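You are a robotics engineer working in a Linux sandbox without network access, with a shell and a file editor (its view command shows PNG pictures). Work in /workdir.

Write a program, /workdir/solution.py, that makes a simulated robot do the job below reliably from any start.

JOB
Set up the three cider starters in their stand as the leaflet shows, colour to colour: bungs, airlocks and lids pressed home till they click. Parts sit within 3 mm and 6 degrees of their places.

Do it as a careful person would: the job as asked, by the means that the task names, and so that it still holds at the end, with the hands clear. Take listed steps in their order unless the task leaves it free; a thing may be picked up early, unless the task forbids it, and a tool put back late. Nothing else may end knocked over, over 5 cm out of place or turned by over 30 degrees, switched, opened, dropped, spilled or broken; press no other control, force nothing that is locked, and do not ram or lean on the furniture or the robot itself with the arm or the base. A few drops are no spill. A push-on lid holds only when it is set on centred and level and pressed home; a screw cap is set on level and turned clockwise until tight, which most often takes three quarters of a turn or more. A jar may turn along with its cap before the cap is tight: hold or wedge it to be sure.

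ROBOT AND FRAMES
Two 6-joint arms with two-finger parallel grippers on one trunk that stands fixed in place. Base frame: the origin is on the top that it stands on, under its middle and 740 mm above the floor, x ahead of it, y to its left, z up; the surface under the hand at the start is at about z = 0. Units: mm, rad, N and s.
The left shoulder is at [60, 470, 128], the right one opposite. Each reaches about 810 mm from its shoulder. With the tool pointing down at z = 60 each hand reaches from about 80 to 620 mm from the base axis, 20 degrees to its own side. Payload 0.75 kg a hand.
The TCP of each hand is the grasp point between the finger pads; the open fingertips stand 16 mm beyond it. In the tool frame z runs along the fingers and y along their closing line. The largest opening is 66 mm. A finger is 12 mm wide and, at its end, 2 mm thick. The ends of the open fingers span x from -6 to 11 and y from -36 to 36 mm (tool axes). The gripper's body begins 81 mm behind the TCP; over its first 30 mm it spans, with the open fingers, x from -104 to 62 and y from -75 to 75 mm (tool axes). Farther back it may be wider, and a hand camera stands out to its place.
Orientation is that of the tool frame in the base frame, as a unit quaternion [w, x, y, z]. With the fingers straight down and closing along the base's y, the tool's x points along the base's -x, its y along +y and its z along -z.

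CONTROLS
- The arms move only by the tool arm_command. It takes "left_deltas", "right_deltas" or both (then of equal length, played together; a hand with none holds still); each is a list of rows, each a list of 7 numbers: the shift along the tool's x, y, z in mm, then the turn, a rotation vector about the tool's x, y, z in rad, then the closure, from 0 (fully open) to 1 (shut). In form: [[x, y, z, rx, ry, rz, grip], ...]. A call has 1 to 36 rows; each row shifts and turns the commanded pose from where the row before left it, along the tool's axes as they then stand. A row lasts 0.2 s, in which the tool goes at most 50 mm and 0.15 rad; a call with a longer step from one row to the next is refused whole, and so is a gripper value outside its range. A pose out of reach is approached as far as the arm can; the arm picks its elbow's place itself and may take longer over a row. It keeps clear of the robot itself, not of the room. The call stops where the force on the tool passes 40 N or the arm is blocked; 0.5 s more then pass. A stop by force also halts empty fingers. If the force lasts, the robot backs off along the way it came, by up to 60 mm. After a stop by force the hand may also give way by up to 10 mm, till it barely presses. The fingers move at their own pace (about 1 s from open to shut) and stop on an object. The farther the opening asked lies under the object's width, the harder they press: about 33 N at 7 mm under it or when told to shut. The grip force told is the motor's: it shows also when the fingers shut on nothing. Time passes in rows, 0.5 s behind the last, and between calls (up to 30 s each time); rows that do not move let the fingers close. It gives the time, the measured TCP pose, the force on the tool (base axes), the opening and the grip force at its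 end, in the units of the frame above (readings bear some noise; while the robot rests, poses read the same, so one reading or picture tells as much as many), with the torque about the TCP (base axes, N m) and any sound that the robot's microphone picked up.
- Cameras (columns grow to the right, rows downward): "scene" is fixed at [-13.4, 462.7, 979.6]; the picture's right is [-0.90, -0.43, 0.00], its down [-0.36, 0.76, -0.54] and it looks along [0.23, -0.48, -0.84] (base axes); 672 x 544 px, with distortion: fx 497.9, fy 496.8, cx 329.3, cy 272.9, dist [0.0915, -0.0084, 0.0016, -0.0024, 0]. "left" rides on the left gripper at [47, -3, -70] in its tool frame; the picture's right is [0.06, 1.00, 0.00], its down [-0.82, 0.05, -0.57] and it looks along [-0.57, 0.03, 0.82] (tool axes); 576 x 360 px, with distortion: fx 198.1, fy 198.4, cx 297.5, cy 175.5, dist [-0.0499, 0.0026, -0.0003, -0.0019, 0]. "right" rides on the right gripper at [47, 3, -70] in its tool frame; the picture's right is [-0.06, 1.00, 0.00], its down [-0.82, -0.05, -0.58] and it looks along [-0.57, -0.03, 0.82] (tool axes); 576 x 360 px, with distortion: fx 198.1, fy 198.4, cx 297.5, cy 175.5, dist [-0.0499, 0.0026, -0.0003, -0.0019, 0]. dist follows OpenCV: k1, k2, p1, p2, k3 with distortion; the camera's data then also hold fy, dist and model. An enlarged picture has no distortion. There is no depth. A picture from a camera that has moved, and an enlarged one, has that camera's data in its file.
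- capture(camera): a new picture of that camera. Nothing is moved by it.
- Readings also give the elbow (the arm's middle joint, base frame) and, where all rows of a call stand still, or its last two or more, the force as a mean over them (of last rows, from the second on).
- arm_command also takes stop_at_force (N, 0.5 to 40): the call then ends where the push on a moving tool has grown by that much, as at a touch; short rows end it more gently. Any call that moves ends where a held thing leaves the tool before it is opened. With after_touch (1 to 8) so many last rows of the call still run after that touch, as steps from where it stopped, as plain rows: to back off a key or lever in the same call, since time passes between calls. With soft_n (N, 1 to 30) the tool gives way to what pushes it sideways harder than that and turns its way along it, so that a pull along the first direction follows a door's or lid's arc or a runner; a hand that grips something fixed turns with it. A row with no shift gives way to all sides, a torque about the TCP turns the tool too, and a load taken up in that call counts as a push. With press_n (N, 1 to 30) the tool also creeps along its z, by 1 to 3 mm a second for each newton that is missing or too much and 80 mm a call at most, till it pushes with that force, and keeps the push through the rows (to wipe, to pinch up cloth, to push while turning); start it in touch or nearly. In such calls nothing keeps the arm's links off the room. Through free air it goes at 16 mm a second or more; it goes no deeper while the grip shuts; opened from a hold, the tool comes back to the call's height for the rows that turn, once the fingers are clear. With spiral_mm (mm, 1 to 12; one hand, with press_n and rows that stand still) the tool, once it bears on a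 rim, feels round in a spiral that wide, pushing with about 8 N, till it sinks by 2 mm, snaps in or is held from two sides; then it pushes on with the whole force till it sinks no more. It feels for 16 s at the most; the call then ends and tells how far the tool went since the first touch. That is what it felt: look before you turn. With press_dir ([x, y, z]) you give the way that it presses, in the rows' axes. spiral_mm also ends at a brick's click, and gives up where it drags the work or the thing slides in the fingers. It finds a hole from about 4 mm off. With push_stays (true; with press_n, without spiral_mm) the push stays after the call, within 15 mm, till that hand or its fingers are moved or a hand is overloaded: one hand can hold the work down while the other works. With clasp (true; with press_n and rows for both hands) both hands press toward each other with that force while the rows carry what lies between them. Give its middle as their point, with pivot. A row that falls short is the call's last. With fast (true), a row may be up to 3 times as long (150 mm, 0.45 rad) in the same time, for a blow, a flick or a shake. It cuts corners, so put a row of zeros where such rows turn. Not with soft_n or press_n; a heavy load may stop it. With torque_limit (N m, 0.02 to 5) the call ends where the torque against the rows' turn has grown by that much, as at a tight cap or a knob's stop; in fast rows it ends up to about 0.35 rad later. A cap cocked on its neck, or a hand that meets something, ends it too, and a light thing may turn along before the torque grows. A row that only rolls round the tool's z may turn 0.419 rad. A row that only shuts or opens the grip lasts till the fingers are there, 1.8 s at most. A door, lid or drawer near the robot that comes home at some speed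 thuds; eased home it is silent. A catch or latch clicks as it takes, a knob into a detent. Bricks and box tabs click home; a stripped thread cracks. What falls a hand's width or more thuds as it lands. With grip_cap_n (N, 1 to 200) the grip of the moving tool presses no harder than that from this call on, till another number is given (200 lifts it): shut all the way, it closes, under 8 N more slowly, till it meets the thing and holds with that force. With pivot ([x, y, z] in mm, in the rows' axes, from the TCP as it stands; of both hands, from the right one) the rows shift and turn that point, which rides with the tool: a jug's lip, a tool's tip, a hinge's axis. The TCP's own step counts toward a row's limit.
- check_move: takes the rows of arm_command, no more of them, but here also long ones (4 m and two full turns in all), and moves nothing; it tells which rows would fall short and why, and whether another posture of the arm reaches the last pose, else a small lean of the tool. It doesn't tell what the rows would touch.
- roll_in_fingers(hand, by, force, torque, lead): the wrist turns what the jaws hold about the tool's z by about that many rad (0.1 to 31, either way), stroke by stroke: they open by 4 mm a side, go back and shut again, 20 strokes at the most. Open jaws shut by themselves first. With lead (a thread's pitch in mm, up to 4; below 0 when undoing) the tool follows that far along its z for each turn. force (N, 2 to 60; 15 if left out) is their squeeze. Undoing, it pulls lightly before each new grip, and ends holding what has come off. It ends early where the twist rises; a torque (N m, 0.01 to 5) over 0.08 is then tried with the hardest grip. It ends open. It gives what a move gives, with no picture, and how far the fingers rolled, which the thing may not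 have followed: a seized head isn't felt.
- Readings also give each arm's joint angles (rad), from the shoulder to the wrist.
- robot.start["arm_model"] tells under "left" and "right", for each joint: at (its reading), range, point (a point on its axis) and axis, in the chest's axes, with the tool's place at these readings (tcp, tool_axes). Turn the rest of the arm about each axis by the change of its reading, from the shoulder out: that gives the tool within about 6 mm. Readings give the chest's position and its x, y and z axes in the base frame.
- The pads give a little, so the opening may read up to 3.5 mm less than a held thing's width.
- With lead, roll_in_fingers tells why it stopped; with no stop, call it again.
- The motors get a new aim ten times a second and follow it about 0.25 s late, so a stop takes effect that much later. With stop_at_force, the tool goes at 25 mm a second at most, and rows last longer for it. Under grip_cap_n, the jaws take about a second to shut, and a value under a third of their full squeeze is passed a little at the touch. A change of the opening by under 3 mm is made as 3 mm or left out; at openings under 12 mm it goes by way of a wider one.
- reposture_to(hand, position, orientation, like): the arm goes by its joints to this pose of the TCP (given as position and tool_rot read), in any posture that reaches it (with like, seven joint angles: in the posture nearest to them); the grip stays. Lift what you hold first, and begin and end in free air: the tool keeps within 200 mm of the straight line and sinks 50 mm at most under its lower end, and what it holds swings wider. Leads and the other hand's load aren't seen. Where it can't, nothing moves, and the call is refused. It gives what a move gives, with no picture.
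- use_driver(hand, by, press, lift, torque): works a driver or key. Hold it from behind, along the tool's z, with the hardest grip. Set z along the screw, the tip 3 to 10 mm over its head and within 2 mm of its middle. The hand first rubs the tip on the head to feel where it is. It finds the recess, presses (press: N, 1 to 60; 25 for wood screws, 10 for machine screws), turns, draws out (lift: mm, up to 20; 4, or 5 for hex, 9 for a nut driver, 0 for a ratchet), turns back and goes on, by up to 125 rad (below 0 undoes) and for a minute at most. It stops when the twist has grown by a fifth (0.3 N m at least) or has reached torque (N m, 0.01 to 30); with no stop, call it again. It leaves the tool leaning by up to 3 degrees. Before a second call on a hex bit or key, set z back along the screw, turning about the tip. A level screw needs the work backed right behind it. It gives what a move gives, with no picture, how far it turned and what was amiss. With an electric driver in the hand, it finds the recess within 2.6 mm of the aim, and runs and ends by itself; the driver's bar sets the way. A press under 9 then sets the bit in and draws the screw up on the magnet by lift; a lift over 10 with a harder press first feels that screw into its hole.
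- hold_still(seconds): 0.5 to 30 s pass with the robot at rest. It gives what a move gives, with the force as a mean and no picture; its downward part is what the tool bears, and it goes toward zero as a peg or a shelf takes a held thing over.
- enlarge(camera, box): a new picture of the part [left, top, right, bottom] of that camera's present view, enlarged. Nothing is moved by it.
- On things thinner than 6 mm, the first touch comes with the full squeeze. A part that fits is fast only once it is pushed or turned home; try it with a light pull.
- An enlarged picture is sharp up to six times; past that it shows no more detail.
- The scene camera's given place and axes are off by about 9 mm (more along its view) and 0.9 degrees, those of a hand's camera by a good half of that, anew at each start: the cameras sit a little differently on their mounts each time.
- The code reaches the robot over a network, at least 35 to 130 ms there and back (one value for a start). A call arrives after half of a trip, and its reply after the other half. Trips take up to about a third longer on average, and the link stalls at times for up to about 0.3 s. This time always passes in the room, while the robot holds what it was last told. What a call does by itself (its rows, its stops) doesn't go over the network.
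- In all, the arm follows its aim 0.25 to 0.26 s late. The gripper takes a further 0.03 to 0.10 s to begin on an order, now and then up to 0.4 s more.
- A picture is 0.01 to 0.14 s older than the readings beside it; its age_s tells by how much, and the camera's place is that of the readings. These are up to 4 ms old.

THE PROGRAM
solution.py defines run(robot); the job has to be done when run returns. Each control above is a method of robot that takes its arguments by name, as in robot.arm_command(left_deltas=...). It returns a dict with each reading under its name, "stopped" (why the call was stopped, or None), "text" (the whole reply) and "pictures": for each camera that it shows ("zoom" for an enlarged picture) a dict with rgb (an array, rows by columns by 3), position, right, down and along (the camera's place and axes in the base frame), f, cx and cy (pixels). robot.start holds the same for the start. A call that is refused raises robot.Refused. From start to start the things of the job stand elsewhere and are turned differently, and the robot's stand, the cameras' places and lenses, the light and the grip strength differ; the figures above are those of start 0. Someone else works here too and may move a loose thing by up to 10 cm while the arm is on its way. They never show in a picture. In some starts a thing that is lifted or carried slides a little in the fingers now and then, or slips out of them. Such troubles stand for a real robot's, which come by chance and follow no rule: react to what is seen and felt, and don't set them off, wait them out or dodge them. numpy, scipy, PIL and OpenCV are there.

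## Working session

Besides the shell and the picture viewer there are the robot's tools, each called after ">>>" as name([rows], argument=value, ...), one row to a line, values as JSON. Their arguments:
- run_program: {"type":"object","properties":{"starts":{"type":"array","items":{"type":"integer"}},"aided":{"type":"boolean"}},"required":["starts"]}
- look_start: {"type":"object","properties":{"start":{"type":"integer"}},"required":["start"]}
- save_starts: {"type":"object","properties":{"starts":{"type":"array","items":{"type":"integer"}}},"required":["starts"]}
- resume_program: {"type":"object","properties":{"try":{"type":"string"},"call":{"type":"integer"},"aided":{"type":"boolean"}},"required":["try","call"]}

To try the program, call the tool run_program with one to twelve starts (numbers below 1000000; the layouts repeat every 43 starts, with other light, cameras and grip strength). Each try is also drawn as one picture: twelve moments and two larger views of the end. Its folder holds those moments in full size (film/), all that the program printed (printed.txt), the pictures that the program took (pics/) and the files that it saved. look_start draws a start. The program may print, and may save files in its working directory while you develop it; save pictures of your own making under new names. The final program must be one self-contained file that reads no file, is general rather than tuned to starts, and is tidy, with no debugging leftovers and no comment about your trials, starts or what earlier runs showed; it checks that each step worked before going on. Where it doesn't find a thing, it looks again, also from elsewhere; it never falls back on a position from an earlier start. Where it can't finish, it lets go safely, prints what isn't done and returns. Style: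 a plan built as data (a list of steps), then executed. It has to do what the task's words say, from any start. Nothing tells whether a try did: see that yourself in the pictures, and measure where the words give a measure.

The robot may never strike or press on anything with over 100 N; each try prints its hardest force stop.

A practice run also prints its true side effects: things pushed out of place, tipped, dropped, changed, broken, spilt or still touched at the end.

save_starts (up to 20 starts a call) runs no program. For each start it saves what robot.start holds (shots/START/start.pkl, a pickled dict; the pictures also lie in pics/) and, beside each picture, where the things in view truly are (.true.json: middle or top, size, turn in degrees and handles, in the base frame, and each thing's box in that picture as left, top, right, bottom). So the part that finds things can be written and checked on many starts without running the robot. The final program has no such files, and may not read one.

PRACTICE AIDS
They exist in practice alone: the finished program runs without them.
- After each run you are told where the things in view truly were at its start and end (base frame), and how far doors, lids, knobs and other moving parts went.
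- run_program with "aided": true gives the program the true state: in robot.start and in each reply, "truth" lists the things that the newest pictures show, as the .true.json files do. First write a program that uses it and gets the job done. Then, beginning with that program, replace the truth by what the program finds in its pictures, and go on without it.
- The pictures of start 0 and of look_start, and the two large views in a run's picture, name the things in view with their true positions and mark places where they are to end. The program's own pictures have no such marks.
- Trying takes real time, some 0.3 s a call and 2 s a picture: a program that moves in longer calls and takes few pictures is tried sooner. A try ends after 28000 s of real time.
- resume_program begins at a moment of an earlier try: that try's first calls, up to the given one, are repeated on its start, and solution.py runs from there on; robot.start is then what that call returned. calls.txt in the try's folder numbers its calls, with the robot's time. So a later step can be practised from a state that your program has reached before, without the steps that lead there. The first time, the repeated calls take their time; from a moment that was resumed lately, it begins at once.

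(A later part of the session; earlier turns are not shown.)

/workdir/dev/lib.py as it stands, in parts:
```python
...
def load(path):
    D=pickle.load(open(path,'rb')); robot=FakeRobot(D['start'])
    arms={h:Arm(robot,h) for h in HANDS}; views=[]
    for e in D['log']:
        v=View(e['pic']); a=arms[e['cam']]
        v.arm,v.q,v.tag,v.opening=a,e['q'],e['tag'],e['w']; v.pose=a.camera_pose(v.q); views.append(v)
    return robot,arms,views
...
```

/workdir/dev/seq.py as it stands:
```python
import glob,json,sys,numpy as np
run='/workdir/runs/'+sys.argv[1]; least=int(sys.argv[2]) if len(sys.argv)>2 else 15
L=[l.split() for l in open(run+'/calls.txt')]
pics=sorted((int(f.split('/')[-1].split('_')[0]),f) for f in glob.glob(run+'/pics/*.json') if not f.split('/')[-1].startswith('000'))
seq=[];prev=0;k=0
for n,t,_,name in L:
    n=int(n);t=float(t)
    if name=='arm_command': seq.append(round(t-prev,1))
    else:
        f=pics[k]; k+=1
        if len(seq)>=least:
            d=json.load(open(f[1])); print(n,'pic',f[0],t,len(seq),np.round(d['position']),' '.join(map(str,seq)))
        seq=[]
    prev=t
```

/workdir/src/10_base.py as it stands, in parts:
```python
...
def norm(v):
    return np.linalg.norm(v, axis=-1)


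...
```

>>> run_program(starts=[408,409,411,412,414,415,417,418,419,421,422,423])

```text
start 408: the program ran to its end; ended at 978 s after 866 calls; force stops 0; side effects: none; picture: runs/046_start408/film.png
truly, at the start (base frame, mm): bottle stand middle [269.0, 120.0, 16.0], turned -174.0 degrees; yellow starter bottle middle [335.0, 319.0, 61.0], turned 0.0 degrees; float bell middle [356.0, -28.0, 17.0], turned -47.0 degrees; green starter bottle middle [349.0, 423.0, 61.0], turned -142.0 degrees; float bell middle [352.0, 14.0, 17.0], turned -86.0 degrees; red starter bottle middle [59.0, 308.0, 61.0], turned 3.0 degrees; float bell middle [451.0, -49.0, 17.0], turned 161.0 degrees; yellow bung middle [403.0, 307.0, 13.0], turned -126.0 degrees; yellow airlock middle [335.0, -300.0, 17.0], turned -55.0 degrees; yellow airlock lid middle [274.0, -384.0, 6.0], turned -14.0 degrees; green bung middle [407.0, 241.0, 13.0], turned 27.0 degrees; green airlock middle [190.0, -117.0, 17.0], turned -135.0 degrees; green airlock lid middle [259.0, -295.0, 6.0], turned 21.0 degrees; red bung middle [258.0, 283.0, 13.0], turned -151.0 degrees; red airlock middle [274.0, -134.0, 17.0], turned 13.0 degrees; red airlock lid middle [360.0, -95.0, 6.0], turned 25.0 degrees
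truly, at the end (base frame, mm): bottle stand middle [269.0, 119.0, 16.0], turned -174.0 degrees; yellow starter bottle middle [364.0, 125.0, 69.0], turned 17.0 degrees; float bell middle [269.0, 114.0, 165.0], turned -49.0 degrees; green starter bottle middle [269.0, 115.0, 69.0], turned -145.0 degrees; float bell middle [365.0, 125.0, 165.0], turned -87.0 degrees; red starter bottle middle [175.0, 105.0, 69.0], turned 173.0 degrees; yellow bung middle [364.0, 125.0, 131.0], turned -147.0 degrees; yellow airlock middle [364.0, 125.0, 157.0], turned -136.0 degrees; yellow airlock lid middle [364.0, 125.0, 189.0], turned 50.0 degrees; green bung middle [269.0, 115.0, 131.0], turned -3.0 degrees; green airlock middle [269.0, 115.0, 157.0], turned -136.0 degrees; green airlock lid middle [269.0, 115.0, 189.0], turned -177.0 degrees; red bung middle [175.0, 105.0, 131.0], turned 177.0 degrees; red airlock middle [175.0, 105.0, 157.0], turned -70.0 degrees; red airlock lid middle [175.0, 105.0, 189.0], turned -168.0 degrees; airlock holder middle [440.0, -250.0, 13.0], turned -90.0 degrees
All three starters are set up.

start 409: the program ran to its end; ended at 888 s after 797 calls; force stops 0; side effects: none; picture: runs/046_start409/film.png
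truly, at the start (base frame, mm): bottle stand middle [351.0, 166.0, 16.0], turned 0.0 degrees; yellow starter bottle middle [308.0, 445.0, 61.0], turned 176.0 degrees; float bell middle [204.0, -8.0, 17.0], turned -96.0 degrees; green starter bottle middle [547.0, 480.0, 61.0], turned 148.0 degrees; float bell middle [388.0, 77.0, 17.0], turned -38.0 degrees; red starter bottle middle [397.0, 306.0, 61.0], turned -139.0 degrees; float bell middle [216.0, -210.0, 17.0], turned 74.0 degrees; yellow bung middle [187.0, 257.0, 13.0], turned -118.0 degrees; yellow airlock middle [508.0, -255.0, 17.0], turned -169.0 degrees; yellow airlock lid middle [87.0, 42.0, 6.0], turned 103.0 degrees; green bung middle [248.0, 372.0, 13.0], turned 38.0 degrees; green airlock middle [559.0, -95.0, 17.0], turned -138.0 degrees; green airlock lid middle [249.0, -101.0, 6.0], turned 52.0 degrees; red bung middle [216.0, 452.0, 13.0], turned -128.0 degrees; red airlock middle [295.0, 41.0, 17.0], turned -160.0 degrees; red airlock lid middle [150.0, -118.0, 6.0], turned 23.0 degrees
truly, at the end (base frame, mm): bottle stand middle [351.0, 166.0, 16.0], turned 0.0 degrees; yellow starter bottle middle [256.0, 170.0, 69.0], turned 130.0 degrees; green starter bottle middle [351.0, 169.0, 69.0], turned 117.0 degrees; float bell middle [258.0, 167.0, 165.0], turned -66.0 degrees; red starter bottle middle [447.0, 170.0, 69.0], turned -151.0 degrees; yellow bung middle [256.0, 170.0, 131.0], turned -88.0 degrees; yellow airlock middle [256.0, 170.0, 157.0], turned -138.0 degrees; yellow airlock lid middle [256.0, 170.0, 189.0], turned 179.0 degrees; green bung middle [351.0, 169.0, 131.0], turned 26.0 degrees; green airlock middle [351.0, 169.0, 157.0], turned -73.0 degrees; green airlock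 lid middle [351.0, 169.0, 189.0], turned 90.0 degrees; red bung middle [447.0, 170.0, 131.0], turned 49.0 degrees; red airlock middle [447.0, 170.0, 157.0], turned 119.0 degrees; red airlock lid middle [447.0, 170.0, 189.0], turned 66.0 degrees; airlock holder middle [440.0, -150.0, 13.0], turned -90.0 degrees; leaflet middle [661.0, 179.0, 133.0], turned -94.0 degrees
Trouble: the red bung is not where it was
All three starters are set up.

start 411: the program ran to its end; ended at 1064 s after 939 calls; force stops 0; side effects: none; picture: runs/046_start411/film.png
truly, at the start (base frame, mm): bottle stand middle [314.0, 146.0, 16.0], turned -82.0 degrees; yellow starter bottle middle [443.0, 313.0, 61.0], turned -7.0 degrees; float bell middle [597.0, -191.0, 17.0], turned -47.0 degrees; green starter bottle middle [498.0, 410.0, 61.0], turned 13.0 degrees; float bell middle [117.0, 44.0, 17.0], turned -122.0 degrees; red starter bottle middle [257.0, 571.0, 61.0], turned -85.0 degrees; float bell middle [240.0, -290.0, 17.0], turned 23.0 degrees; yellow bung middle [402.0, 437.0, 13.0], turned -88.0 degrees; yellow airlock middle [139.0, -216.0, 17.0], turned 102.0 degrees; yellow airlock lid middle [472.0, -59.0, 6.0], turned 103.0 degrees; green bung middle [233.0, 362.0, 13.0], turned -142.0 degrees; green airlock middle [226.0, -129.0, 17.0], turned -64.0 degrees; green airlock lid middle [157.0, -40.0, 6.0], turned 81.0 degrees; red bung middle [202.0, 178.0, 13.0], turned 3.0 degrees; red airlock middle [286.0, -140.0, 17.0], turned -105.0 degrees; red airlock lid middle [157.0, 99.0, 6.0], turned -90.0 degrees
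truly, at the end (base frame, mm): bottle stand middle [314.0, 146.0, 16.0], turned -82.0 degrees; yellow starter bottle middle [304.0, 241.0, 69.0], turned -21.0 degrees; green starter bottle middle [318.0, 147.0, 69.0], turned -91.0 degrees; red starter bottle middle [332.0, 51.0, 69.0], turned -171.0 degrees; float bell middle [330.0, 50.0, 165.0], turned -80.0 degrees; yellow bung middle [304.0, 241.0, 131.0], turned -117.0 degrees; yellow airlock middle [304.0, 241.0, 157.0], turned 28.0 degrees; yellow airlock lid middle [304.0, 241.0, 189.0], turned 167.0 degrees; green bung middle [318.0, 147.0, 131.0], turned -153.0 degrees; green airlock middle [318.0, 147.0, 157.0], turned -152.0 degrees; green airlock lid middle [318.0, 147.0, 189.0], turned 94.0 degrees; red bung middle [332.0, 51.0, 131.0], turned 4.0 degrees; red airlock middle [332.0, 51.0, 157.0], turned -119.0 degrees; red airlock lid middle [332.0, 51.0, 189.0], turned -63.0 degrees; airlock holder middle [390.0, -150.0, 13.0], turned -90.0 degrees
Trouble: the green bottle slid in the fingers
Trouble: the yellow airlock has been moved
All three starters are set up.

start 412: the program ran to its end; ended at 991 s after 856 calls; force stops 0; side effects: none; picture: runs/046_start412/film.png
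truly, at the start (base frame, mm): bottle stand middle [371.0, 32.0, 16.0], turned -90.0 degrees; yellow starter bottle middle [340.0, 535.0, 61.0], turned -103.0 degrees; float bell middle [477.0, -121.0, 17.0], turned 144.0 degrees; green starter bottle middle [485.0, 70.0, 61.0], turned -11.0 degrees; float bell middle [213.0, -279.0, 17.0], turned 162.0 degrees; red starter bottle middle [344.0, 267.0, 61.0], turned -75.0 degrees; float bell middle [242.0, -42.0, 17.0], turned -116.0 degrees; yellow bung middle [269.0, 47.0, 13.0], turned 37.0 degrees; yellow airlock middle [339.0, -340.0, 17.0], turned -126.0 degrees; yellow airlock lid middle [256.0, -187.0, 6.0], turned 178.0 degrees; green bung middle [453.0, 339.0, 13.0], turned -170.0 degrees; green airlock middle [490.0, -43.0, 17.0], turned 0.0 degrees; green airlock lid middle [185.0, 119.0, 6.0], turned 130.0 degrees; red bung middle [303.0, 379.0, 13.0], turned -97.0 degrees; red airlock middle [141.0, -240.0, 17.0], turned 74.0 degrees; red airlock lid middle [595.0, -315.0, 6.0], turned -55.0 degrees
truly, at the end (base frame, mm): bottle stand middle [371.0, 31.0, 16.0], turned -90.0 degrees; yellow starter bottle middle [375.0, 126.0, 69.0], turned 159.0 degrees; float bell middle [375.0, 33.0, 165.0], turned 135.0 degrees; green starter bottle middle [374.0, 32.0, 69.0], turned -23.0 degrees; red starter bottle middle [374.0, -64.0, 69.0], turned -90.0 degrees; yellow bung middle [375.0, 126.0, 131.0], turned 48.0 degrees; yellow airlock middle [375.0, 126.0, 157.0], turned -129.0 degrees; yellow airlock lid middle [375.0, 126.0, 189.0], turned -145.0 degrees; green bung middle [374.0, 32.0, 131.0], turned 148.0 degrees; green airlock middle [374.0, 32.0, 157.0], turned -162.0 degrees; green airlock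 lid middle [374.0, 32.0, 189.0], turned -82.0 degrees; red bung middle [374.0, -64.0, 131.0], turned 0.0 degrees; red airlock middle [374.0, -64.0, 157.0], turned -155.0 degrees; red airlock lid middle [374.0, -64.0, 189.0], turned -33.0 degrees; airlock holder middle [440.0, -250.0, 13.0], turned -90.0 degrees
All three starters are set up.

start 414: the program ran to its end; ended at 1339 s after 1106 calls; force stops 0; side effects: none; picture: runs/046_start414/film.png
truly, at the start (base frame, mm): bottle stand middle [324.0, 20.0, 16.0], turned -97.0 degrees; yellow starter bottle middle [469.0, 153.0, 61.0], turned -2.0 degrees; float bell middle [465.0, -132.0, 17.0], turned -164.0 degrees; green starter bottle middle [235.0, 239.0, 61.0], turned -100.0 degrees; float bell middle [441.0, -21.0, 17.0], turned 119.0 degrees; red starter bottle middle [232.0, 472.0, 61.0], turned 115.0 degrees; float bell middle [202.0, -232.0, 17.0], turned -92.0 degrees; yellow bung middle [119.0, 352.0, 13.0], turned -96.0 degrees; yellow airlock middle [296.0, -302.0, 17.0], turned 168.0 degrees; yellow airlock lid middle [294.0, -372.0, 6.0], turned 72.0 degrees; green bung middle [510.0, 362.0, 13.0], turned 50.0 degrees; green airlock middle [146.0, 19.0, 17.0], turned -30.0 degrees; green airlock lid middle [146.0, 105.0, 6.0], turned 38.0 degrees; red bung middle [280.0, 338.0, 13.0], turned 54.0 degrees; red airlock middle [76.0, -115.0, 17.0], turned -125.0 degrees; red airlock lid middle [62.0, -214.0, 6.0], turned -103.0 degrees
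truly, at the end (base frame, mm): bottle stand middle [324.0, 20.0, 16.0], turned -97.0 degrees; yellow starter bottle middle [340.0, 114.0, 69.0], turned -1.0 degrees; float bell middle [328.0, 18.0, 165.0], turned -155.0 degrees; green starter bottle middle [328.0, 20.0, 69.0], turned -111.0 degrees; red starter bottle middle [316.0, -74.0, 69.0], turned -78.0 degrees; yellow bung middle [340.0, 114.0, 131.0], turned -125.0 degrees; yellow airlock middle [340.0, 114.0, 157.0], turned -136.0 degrees; yellow airlock lid middle [340.0, 114.0, 189.0], turned 155.0 degrees; green bung middle [328.0, 20.0, 131.0], turned -4.0 degrees; green airlock middle [328.0, 20.0, 157.0], turned 153.0 degrees; green airlock lid middle [328.0, 20.0, 189.0], turned 44.0 degrees; red bung middle [316.0, -74.0, 131.0], turned -111.0 degrees; red airlock middle [316.0, -74.0, 157.0], turned -150.0 degrees; red airlock lid middle [316.0, -74.0, 189.0], turned 114.0 degrees; airlock holder middle [390.0, -250.0, 13.0], turned -90.0 degrees
Trouble: the yellow bung does not go in
Trouble: the yellow bung turned in the fingers
Trouble: the bell is not where it was
Trouble: the red lid slid in the fingers
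All three starters are set up.

start 415: the program ran to its end; ended at 909 s after 808 calls; force stops 0; side effects: none; picture: runs/046_start415/film.png
truly, at the start (base frame, mm): bottle stand middle [246.0, 65.0, 16.0], turned -5.0 degrees; yellow starter bottle middle [243.0, 288.0, 61.0], turned -75.0 degrees; float bell middle [250.0, -113.0, 17.0], turned -109.0 degrees; green starter bottle middle [340.0, 215.0, 61.0], turned -90.0 degrees; float bell middle [480.0, -6.0, 17.0], turned 90.0 degrees; red starter bottle middle [452.0, 107.0, 61.0], turned -88.0 degrees; float bell middle [234.0, -175.0, 17.0], turned -156.0 degrees; yellow bung middle [356.0, 346.0, 13.0], turned -31.0 degrees; yellow airlock middle [544.0, -358.0, 17.0], turned -20.0 degrees; yellow airlock lid middle [262.0, -242.0, 6.0], turned 39.0 degrees; green bung middle [211.0, 418.0, 13.0], turned 152.0 degrees; green airlock middle [184.0, -78.0, 17.0], turned 77.0 degrees; green airlock lid middle [478.0, -250.0, 6.0], turned 102.0 degrees; red bung middle [363.0, 459.0, 13.0], turned -31.0 degrees; red airlock middle [319.0, -80.0, 17.0], turned -158.0 degrees; red airlock lid middle [481.0, -111.0, 6.0], turned 62.0 degrees
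truly, at the end (base frame, mm): bottle stand middle [246.0, 65.0, 16.0], turned -5.0 degrees; yellow starter bottle middle [150.0, 77.0, 69.0], turned -114.0 degrees; green starter bottle middle [247.0, 68.0, 69.0], turned -73.0 degrees; float bell middle [339.0, 62.0, 165.0], turned 81.0 degrees; red starter bottle middle [341.0, 61.0, 69.0], turned -103.0 degrees; yellow bung middle [150.0, 77.0, 131.0], turned -118.0 degrees; yellow airlock middle [150.0, 77.0, 157.0], turned -73.0 degrees; yellow airlock lid middle [150.0, 77.0, 189.0], turned -64.0 degrees; green bung middle [247.0, 68.0, 131.0], turned 117.0 degrees; green airlock middle [247.0, 68.0, 157.0], turned -107.0 degrees; green airlock lid middle [247.0, 68.0, 189.0], turned 102.0 degrees; red bung middle [341.0, 61.0, 131.0], turned -88.0 degrees; red airlock middle [341.0, 61.0, 157.0], turned -90.0 degrees; red airlock lid middle [341.0, 61.0, 189.0], turned 85.0 degrees; airlock holder middle [390.0, -300.0, 13.0], turned -90.0 degrees
Trouble: the yellow bung slid in the fingers
Trouble: the red lid has been moved
All three starters are set up.

start 417: the program ran to its end; ended at 1043 s after 886 calls; force stops 0; side effects: none; picture: runs/046_start417/film.png
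truly, at the start (base frame, mm): bottle stand middle [284.0, 137.0, 16.0], turned 5.0 degrees; yellow starter bottle middle [455.0, 308.0, 61.0], turned -3.0 degrees; float bell middle [315.0, -108.0, 17.0], turned 67.0 degrees; green starter bottle middle [213.0, 421.0, 61.0], turned 157.0 degrees; float bell middle [205.0, -104.0, 17.0], turned -62.0 degrees; red starter bottle middle [351.0, 319.0, 61.0], turned -155.0 degrees; float bell middle [327.0, -341.0, 17.0], turned -133.0 degrees; yellow bung middle [353.0, 453.0, 13.0], turned 64.0 degrees; yellow airlock middle [223.0, 5.0, 17.0], turned 20.0 degrees; yellow airlock lid middle [327.0, -223.0, 6.0], turned 33.0 degrees; green bung middle [340.0, 567.0, 13.0], turned -120.0 degrees; green airlock middle [443.0, -30.0, 17.0], turned -179.0 degrees; green airlock lid middle [438.0, -337.0, 6.0], turned -26.0 degrees; red bung middle [263.0, 296.0, 13.0], turned 52.0 degrees; red airlock middle [520.0, -49.0, 17.0], turned 85.0 degrees; red airlock lid middle [321.0, 29.0, 6.0], turned 12.0 degrees
truly, at the end (base frame, mm): bottle stand middle [284.0, 136.0, 16.0], turned 5.0 degrees; yellow starter bottle middle [190.0, 132.0, 69.0], turned -67.0 degrees; green starter bottle middle [285.0, 140.0, 69.0], turned 107.0 degrees; red starter bottle middle [377.0, 150.0, 69.0], turned -168.0 degrees; float bell middle [377.0, 151.0, 165.0], turned -61.0 degrees; yellow bung middle [190.0, 132.0, 131.0], turned -13.0 degrees; yellow airlock middle [190.0, 132.0, 157.0], turned 136.0 degrees; yellow airlock lid middle [190.0, 132.0, 189.0], turned -153.0 degrees; green bung middle [285.0, 140.0, 131.0], turned 165.0 degrees; green airlock middle [285.0, 140.0, 157.0], turned -88.0 degrees; green airlock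 lid middle [285.0, 140.0, 189.0], turned 73.0 degrees; red bung middle [377.0, 150.0, 131.0], turned 51.0 degrees; red airlock middle [377.0, 150.0, 157.0], turned 118.0 degrees; red airlock lid middle [377.0, 150.0, 189.0], turned 31.0 degrees; airlock holder middle [440.0, -200.0, 13.0], turned -90.0 degrees
All three starters are set up.

start 418: the program ran to its end; ended at 1113 s after 934 calls; force stops 0; side effects: none; picture: runs/046_start418/film.png
truly, at the start (base frame, mm): bottle stand middle [376.0, 87.0, 16.0], turned -90.0 degrees; yellow starter bottle middle [485.0, 299.0, 61.0], turned -171.0 degrees; float bell middle [152.0, -37.0, 17.0], turned -107.0 degrees; green starter bottle middle [413.0, 428.0, 61.0], turned 141.0 degrees; float bell middle [448.0, -114.0, 17.0], turned 111.0 degrees; red starter bottle middle [249.0, 37.0, 61.0], turned -95.0 degrees; float bell middle [480.0, 103.0, 17.0], turned 20.0 degrees; yellow bung middle [332.0, 356.0, 13.0], turned 135.0 degrees; yellow airlock middle [310.0, -260.0, 17.0], turned -148.0 degrees; yellow airlock lid middle [234.0, -386.0, 6.0], turned 131.0 degrees; green bung middle [213.0, 190.0, 13.0], turned 4.0 degrees; green airlock middle [122.0, -242.0, 17.0], turned -96.0 degrees; green airlock lid middle [269.0, -58.0, 6.0], turned -34.0 degrees; red bung middle [532.0, 140.0, 13.0], turned -108.0 degrees; red airlock middle [494.0, -184.0, 17.0], turned 85.0 degrees; red airlock lid middle [517.0, 3.0, 6.0], turned -100.0 degrees
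truly, at the end (base frame, mm): bottle stand middle [376.0, 86.0, 16.0], turned -90.0 degrees; yellow starter bottle middle [379.0, 181.0, 69.0], turned 135.0 degrees; green starter bottle middle [379.0, 85.0, 69.0], turned 64.0 degrees; float bell middle [379.0, -8.0, 165.0], turned 132.0 degrees; red starter bottle middle [379.0, -9.0, 69.0], turned -111.0 degrees; yellow bung middle [379.0, 181.0, 131.0], turned 113.0 degrees; yellow airlock middle [379.0, 181.0, 157.0], turned -136.0 degrees; yellow airlock lid middle [379.0, 181.0, 189.0], turned -132.0 degrees; green bung middle [379.0, 85.0, 131.0], turned -28.0 degrees; green airlock middle [379.0, 85.0, 157.0], turned -136.0 degrees; green airlock lid middle [379.0, 85.0, 189.0], turned -26.0 degrees; red bung middle [379.0, -9.0, 131.0], turned -126.0 degrees; red airlock middle [379.0, -9.0, 157.0], turned -170.0 degrees; red airlock lid middle [379.0, -9.0, 189.0], turned -49.0 degrees; airlock holder middle [440.0, -250.0, 13.0], turned -90.0 degrees
Trouble: the green bung is not where it was
All three starters are set up.

start 419: the program ran to its end; ended at 1050 s after 946 calls; force stops 0; side effects: none; picture: runs/046_start419/film.png
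truly, at the start (base frame, mm): bottle stand middle [444.0, 197.0, 16.0], turned -96.0 degrees; yellow starter bottle middle [430.0, 438.0, 61.0], turned -81.0 degrees; float bell middle [226.0, 100.0, 17.0], turned -126.0 degrees; green starter bottle middle [253.0, 231.0, 61.0], turned -78.0 degrees; float bell middle [322.0, 133.0, 17.0], turned -45.0 degrees; red starter bottle middle [257.0, 551.0, 61.0], turned 81.0 degrees; float bell middle [161.0, -41.0, 17.0], turned 109.0 degrees; yellow bung middle [331.0, 71.0, 13.0], turned 101.0 degrees; yellow airlock middle [605.0, -201.0, 17.0], turned 49.0 degrees; yellow airlock lid middle [344.0, -183.0, 6.0], turned -102.0 degrees; green bung middle [273.0, 464.0, 13.0], turned 34.0 degrees; green airlock middle [508.0, -182.0, 17.0], turned 49.0 degrees; green airlock lid middle [290.0, -28.0, 6.0], turned -29.0 degrees; red bung middle [114.0, 255.0, 13.0], turned -13.0 degrees; red airlock middle [503.0, -12.0, 17.0], turned -111.0 degrees; red airlock lid middle [142.0, -146.0, 6.0], turned 33.0 degrees
truly, at the end (base frame, mm): bottle stand middle [444.0, 197.0, 16.0], turned -96.0 degrees; yellow starter bottle middle [458.0, 290.0, 69.0], turned -108.0 degrees; green starter bottle middle [447.0, 195.0, 69.0], turned -90.0 degrees; red starter bottle middle [437.0, 102.0, 69.0], turned 156.0 degrees; float bell middle [436.0, 103.0, 165.0], turned 141.0 degrees; yellow bung middle [458.0, 290.0, 131.0], turned 109.0 degrees; yellow airlock middle [458.0, 290.0, 157.0], turned -169.0 degrees; yellow airlock lid middle [458.0, 290.0, 189.0], turned -6.0 degrees; green bung middle [447.0, 195.0, 131.0], turned 5.0 degrees; green airlock middle [447.0, 195.0, 157.0], turned 169.0 degrees; green airlock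 lid middle [447.0, 195.0, 189.0], turned -7.0 degrees; red bung middle [437.0, 102.0, 131.0], turned 171.0 degrees; red airlock middle [437.0, 102.0, 157.0], turned -152.0 degrees; red airlock lid middle [437.0, 102.0, 189.0], turned 79.0 degrees; airlock holder middle [440.0, -150.0, 13.0], turned -90.0 degrees
All three starters are set up.

start 421: the program ran to its end; ended at 1114 s after 959 calls; force stops 0; side effects: none; picture: runs/046_start421/film.png
truly, at the start (base frame, mm): bottle stand middle [377.0, 176.0, 16.0], turned -93.0 degrees; yellow starter bottle middle [573.0, 454.0, 61.0], turned 144.0 degrees; float bell middle [172.0, 20.0, 17.0], turned 34.0 degrees; green starter bottle middle [475.0, 424.0, 61.0], turned 174.0 degrees; float bell middle [466.0, -40.0, 17.0], turned -15.0 degrees; red starter bottle middle [308.0, 462.0, 61.0], turned -172.0 degrees; float bell middle [480.0, -169.0, 17.0], turned 78.0 degrees; yellow bung middle [240.0, 67.0, 13.0], turned -109.0 degrees; yellow airlock middle [256.0, -144.0, 17.0], turned -130.0 degrees; yellow airlock lid middle [293.0, -233.0, 6.0], turned 10.0 degrees; green bung middle [260.0, 536.0, 13.0], turned -152.0 degrees; green airlock middle [473.0, -103.0, 17.0], turned 161.0 degrees; green airlock lid middle [288.0, -330.0, 6.0], turned 34.0 degrees; red bung middle [155.0, 119.0, 13.0], turned 102.0 degrees; red airlock middle [329.0, -64.0, 17.0], turned 177.0 degrees; red airlock lid middle [110.0, -200.0, 6.0], turned 45.0 degrees
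truly, at the end (base frame, mm): bottle stand middle [378.0, 176.0, 16.0], turned -93.0 degrees; yellow starter bottle middle [386.0, 272.0, 69.0], turned 83.0 degrees; float bell middle [380.0, 177.0, 165.0], turned 58.0 degrees; green starter bottle middle [380.0, 176.0, 69.0], turned 108.0 degrees; red starter bottle middle [376.0, 80.0, 69.0], turned 147.0 degrees; yellow bung middle [386.0, 272.0, 131.0], turned -78.0 degrees; yellow airlock middle [386.0, 272.0, 157.0], turned 102.0 degrees; yellow airlock lid middle [386.0, 272.0, 189.0], turned 74.0 degrees; green bung middle [380.0, 176.0, 131.0], turned -180.0 degrees; green airlock middle [380.0, 176.0, 157.0], turned -137.0 degrees; green airlock lid middle [380.0, 176.0, 189.0], turned 121.0 degrees; red bung middle [376.0, 80.0, 131.0], turned 133.0 degrees; red airlock middle [376.0, 80.0, 157.0], turned -152.0 degrees; red airlock lid middle [376.0, 80.0, 189.0], turned 86.0 degrees; airlock holder middle [390.0, -200.0, 13.0], turned -90.0 degrees
Trouble: the green bung is not where it was
All three starters are set up.

start 422: the program ran to its end; ended at 1004 s after 918 calls; force stops 0; side effects: none; picture: runs/046_start422/film.png
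truly, at the start (base frame, mm): bottle stand middle [181.0, 137.0, 16.0], turned 172.0 degrees; yellow starter bottle middle [401.0, 287.0, 61.0], turned -32.0 degrees; float bell middle [141.0, -96.0, 17.0], turned -100.0 degrees; green starter bottle middle [461.0, 463.0, 61.0], turned -69.0 degrees; float bell middle [131.0, -35.0, 17.0], turned 44.0 degrees; red starter bottle middle [269.0, 307.0, 61.0], turned -156.0 degrees; float bell middle [232.0, -275.0, 17.0], turned -175.0 degrees; yellow bung middle [151.0, 291.0, 13.0], turned 11.0 degrees; yellow airlock middle [550.0, -335.0, 17.0], turned 171.0 degrees; yellow airlock lid middle [313.0, -431.0, 6.0], turned -145.0 degrees; green bung middle [509.0, 351.0, 13.0], turned 114.0 degrees; green airlock middle [448.0, -458.0, 17.0], turned 159.0 degrees; green airlock lid middle [450.0, -61.0, 6.0], turned 92.0 degrees; red bung middle [367.0, 400.0, 13.0], turned 159.0 degrees; red airlock middle [316.0, -28.0, 17.0], turned -15.0 degrees; red airlock lid middle [344.0, -123.0, 6.0], turned -163.0 degrees
truly, at the end (base frame, mm): bottle stand middle [181.0, 136.0, 16.0], turned 172.0 degrees; yellow starter bottle middle [274.0, 119.0, 69.0], turned -66.0 degrees; float bell middle [183.0, 132.0, 165.0], turned -79.0 degrees; green starter bottle middle [181.0, 132.0, 69.0], turned -104.0 degrees; red starter bottle middle [86.0, 144.0, 69.0], turned 159.0 degrees; float bell middle [87.0, 144.0, 165.0], turned -178.0 degrees; yellow bung middle [274.0, 119.0, 131.0], turned 2.0 degrees; yellow airlock middle [274.0, 119.0, 157.0], turned -61.0 degrees; yellow airlock lid middle [274.0, 119.0, 189.0], turned 153.0 degrees; green bung middle [181.0, 132.0, 131.0], turned 59.0 degrees; green airlock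 middle [181.0, 132.0, 157.0], turned -60.0 degrees; green airlock lid middle [181.0, 132.0, 189.0], turned 93.0 degrees; red bung middle [86.0, 144.0, 131.0], turned 104.0 degrees; red airlock middle [86.0, 144.0, 157.0], turned 120.0 degrees; red airlock lid middle [86.0, 144.0, 189.0], turned 116.0 degrees; airlock holder middle [390.0, -300.0, 13.0], turned -90.0 degrees
All three starters are set up.

start 423: the program ran to its end; ended at 1106 s after 968 calls; force stops 0; side effects: none; picture: runs/046_start423/film.png
truly, at the start (base frame, mm): bottle stand middle [294.0, 96.0, 16.0], turned 88.0 degrees; yellow starter bottle middle [437.0, 228.0, 61.0], turned -52.0 degrees; float bell middle [252.0, -306.0, 17.0], turned -114.0 degrees; green starter bottle middle [227.0, 510.0, 61.0], turned 146.0 degrees; float bell middle [198.0, 28.0, 17.0], turned -161.0 degrees; red starter bottle middle [320.0, 315.0, 61.0], turned 106.0 degrees; float bell middle [479.0, -4.0, 17.0], turned 171.0 degrees; yellow bung middle [47.0, 284.0, 13.0], turned -26.0 degrees; yellow airlock middle [206.0, -410.0, 17.0], turned -168.0 degrees; yellow airlock lid middle [179.0, -287.0, 6.0], turned 110.0 degrees; green bung middle [82.0, 163.0, 13.0], turned 104.0 degrees; green airlock middle [568.0, -275.0, 17.0], turned 20.0 degrees; green airlock lid middle [280.0, -142.0, 6.0], turned 147.0 degrees; red bung middle [397.0, 328.0, 13.0], turned 170.0 degrees; red airlock middle [458.0, 99.0, 17.0], turned 70.0 degrees; red airlock lid middle [147.0, -202.0, 6.0], turned 22.0 degrees
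truly, at the end (base frame, mm): bottle stand middle [294.0, 95.0, 16.0], turned 88.0 degrees; yellow starter bottle middle [285.0, 0.0, 69.0], turned -68.0 degrees; float bell middle [294.0, 188.0, 165.0], turned -73.0 degrees; green starter bottle middle [289.0, 96.0, 69.0], turned -177.0 degrees; red starter bottle middle [292.0, 190.0, 69.0], turned 59.0 degrees; yellow bung middle [285.0, 0.0, 131.0], turned 137.0 degrees; yellow airlock middle [285.0, 0.0, 157.0], turned -78.0 degrees; yellow airlock lid middle [285.0, 0.0, 189.0], turned -21.0 degrees; green bung middle [289.0, 96.0, 131.0], turned 134.0 degrees; green airlock middle [289.0, 96.0, 157.0], turned -153.0 degrees; green airlock lid middle [289.0, 96.0, 189.0], turned 15.0 degrees; red bung middle [292.0, 190.0, 131.0], turned 145.0 degrees; red airlock middle [292.0, 190.0, 157.0], turned 119.0 degrees; red airlock lid middle [292.0, 190.0, 189.0], turned 55.0 degrees; airlock holder middle [390.0, -250.0, 13.0], turned -90.0 degrees
All three starters are set up.
```

```bash
cd /workdir; cat > dev/tops.py <<'E'
import glob,json,sys,numpy as np,cv2
run='/workdir/runs/'+sys.argv[1]; spot=np.array([float(sys.argv[2]),float(sys.argv[3]),180]); last=int(sys.argv[4]) if len(sys.argv)>4 else 12
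fs=sorted(glob.glob(run+'/pics/*_zoom.json'),key=lambda f:int(f.split('/')[-1].split('_')[0]))
ims=[]
for f in fs:
    d=json.load(open(f)); p=np.array(d['position'])
    if p[2]<240: continue
    l=np.array([d['right'],d['down'],d['along']])@(spot-p)
    if l[2]<0 or np.linalg.norm(l)>230: continue
    u=l[:2]/l[2]*d['f']+[d['cx'],d['cy']]
    if abs(u[0]-288)<220 and abs(u[1]-180)<220:
        im=cv2.imread(f[:-5]+'.png'); n=f.split('/')[-1].split('_')[0]
        cv2.putText(im,n+' %s'%np.round(p-spot).astype(int),(4,24),0,0.7,(255,255,255),2); ims.append(cv2.resize(im,(480,300)))
ims=ims[-last:]
while len(ims)%3: ims.append(0*ims[0])
cv2.imwrite(sys.argv[5] if len(sys.argv)>5 else '/tmp/m.png',np.vstack([np.hstack(ims[i:i+3]) for i in range(0,len(ims),3)]))
E
python3 dev/tops.py 046_start409 256 170 9 /tmp/m.png; python3 dev/tops.py 046_start423 292 190 9 /tmp/m2.png; python3 dev/seq.py 046_start409 14;  python3 dev/seq.py 046_start423 14
```

```text
145 pic 166 183.8 18 [411. 195. 256.] 0.9 0.8 0.8 0.8 0.7 0.8 0.8 0.8 0.8 0.8 0.8 0.8 0.8 0.8 0.7 1.2 1.4 0.8
235 pic 263 273.0 16 [222. 214. 274.] 1.3 1.0 0.8 0.8 0.8 0.8 0.7 0.8 0.8 0.8 1.3 0.7 1.2 1.0 1.4 0.8
292 pic 323 325.1 18 [309. 204. 272.] 1.3 0.9 0.8 0.8 0.8 0.9 0.8 0.8 0.8 0.8 0.8 1.6 0.8 0.7 1.2 1.0 1.4 0.8
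369 pic 404 409.7 24 [402. 205. 275.] 1.3 0.8 0.8 0.8 0.8 0.8 0.8 0.8 0.8 0.7 1.0 1.0 1.0 1.0 1.0 2.8 0.8 0.8 0.7 0.8 1.2 1.0 1.4 0.8
411 pic 449 469.8 14 [186. 110. 215.] 0.9 0.9 1.0 1.0 0.8 0.8 1.0 1.0 1.0 1.0 1.4 0.9 1.8 0.8
456 pic 496 533.5 15 [345.  82. 209.] 0.8 0.8 0.8 1.0 0.8 1.0 0.8 0.9 1.2 1.4 1.0 1.4 1.0 1.8 0.8
623 pic 668 712.0 15 [444. 219. 329.] 1.3 1.4 1.0 0.8 0.8 0.8 0.8 0.8 0.7 0.8 1.2 1.0 1.4 0.8 1.2
685 pic 732 773.7 18 [307. 203. 327.] 1.3 1.0 0.8 0.8 0.8 0.8 0.8 0.8 0.8 0.8 0.8 0.8 1.8 0.8 1.2 1.0 1.4 0.7
743 pic 791 829.7 18 [399. 205. 325.] 1.5 0.8 0.8 0.8 1.0 0.8 0.9 0.8 0.8 0.9 0.8 0.8 0.8 0.9 1.2 1.0 1.4 0.8
110 pic 129 159.2 14 [276. 147. 243.] 1.8 0.8 0.8 0.8 0.7 0.8 0.8 0.7 0.8 0.7 0.8 1.0 1.3 0.8
150 pic 172 195.2 14 [255.  49. 239.] 1.8 0.8 0.8 1.0 0.7 0.9 0.7 0.8 0.9 0.7 0.8 1.0 1.3 0.8
250 pic 280 304.1 22 [268. -48. 280.] 1.3 0.9 0.8 1.0 0.7 0.9 0.7 0.8 0.8 0.7 1.0 1.0 1.1 1.6 1.0 0.9 1.0 0.8 1.4 1.0 1.3 0.8
312 pic 345 362.8 19 [277. 149. 272.] 1.2 0.9 0.8 0.8 0.9 0.8 0.8 0.7 0.8 0.8 0.7 0.8 1.8 1.1 0.7 1.2 1.0 1.4 0.7
369 pic 405 413.0 15 [266. 236. 271.] 1.2 1.0 0.7 0.8 0.9 0.8 0.7 0.8 0.9 0.9 0.8 1.2 0.9 1.4 0.7
449 pic 489 525.5 18 [282. -87. 222.] 1.2 0.7 0.8 0.8 0.7 0.8 0.9 1.0 1.0 0.7 0.8 1.0 0.9 1.0 1.2 1.8 1.3 0.8
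689 pic 737 817.9 15 [105.  29. 156.] 1.3 0.9 0.8 0.7 0.8 0.8 0.7 0.8 1.8 1.3 0.8 1.6 5.0 5.1 0.7
749 pic 798 869.7 16 [270. 213. 337.] 1.3 1.3 1.0 0.7 0.8 0.8 0.7 0.8 0.8 0.7 0.8 1.1 1.0 1.4 0.7 1.2
811 pic 862 945.3 20 [260.  68. 309.] 1.2 0.8 0.8 0.8 0.7 0.8 0.7 0.8 0.8 0.7 1.0 1.0 0.7 0.8 0.8 0.7 1.3 0.9 1.4 0.8
900 pic 952 1024.2 20 [266. 238. 324.] 1.2 1.0 0.8 0.9 0.8 0.7 0.8 0.8 0.7 0.8 0.7 1.6 0.8 0.8 0.7 0.8 1.1 1.0 1.4 0.7
967 pic 1021 1102.5 21 [275. 146. 323.] 1.2 1.0 0.7 0.8 0.8 0.7 0.8 0.8 0.7 0.8 0.8 0.7 1.4 0.7 0.8 0.8 0.8 1.2 0.9 1.4 0.7
```

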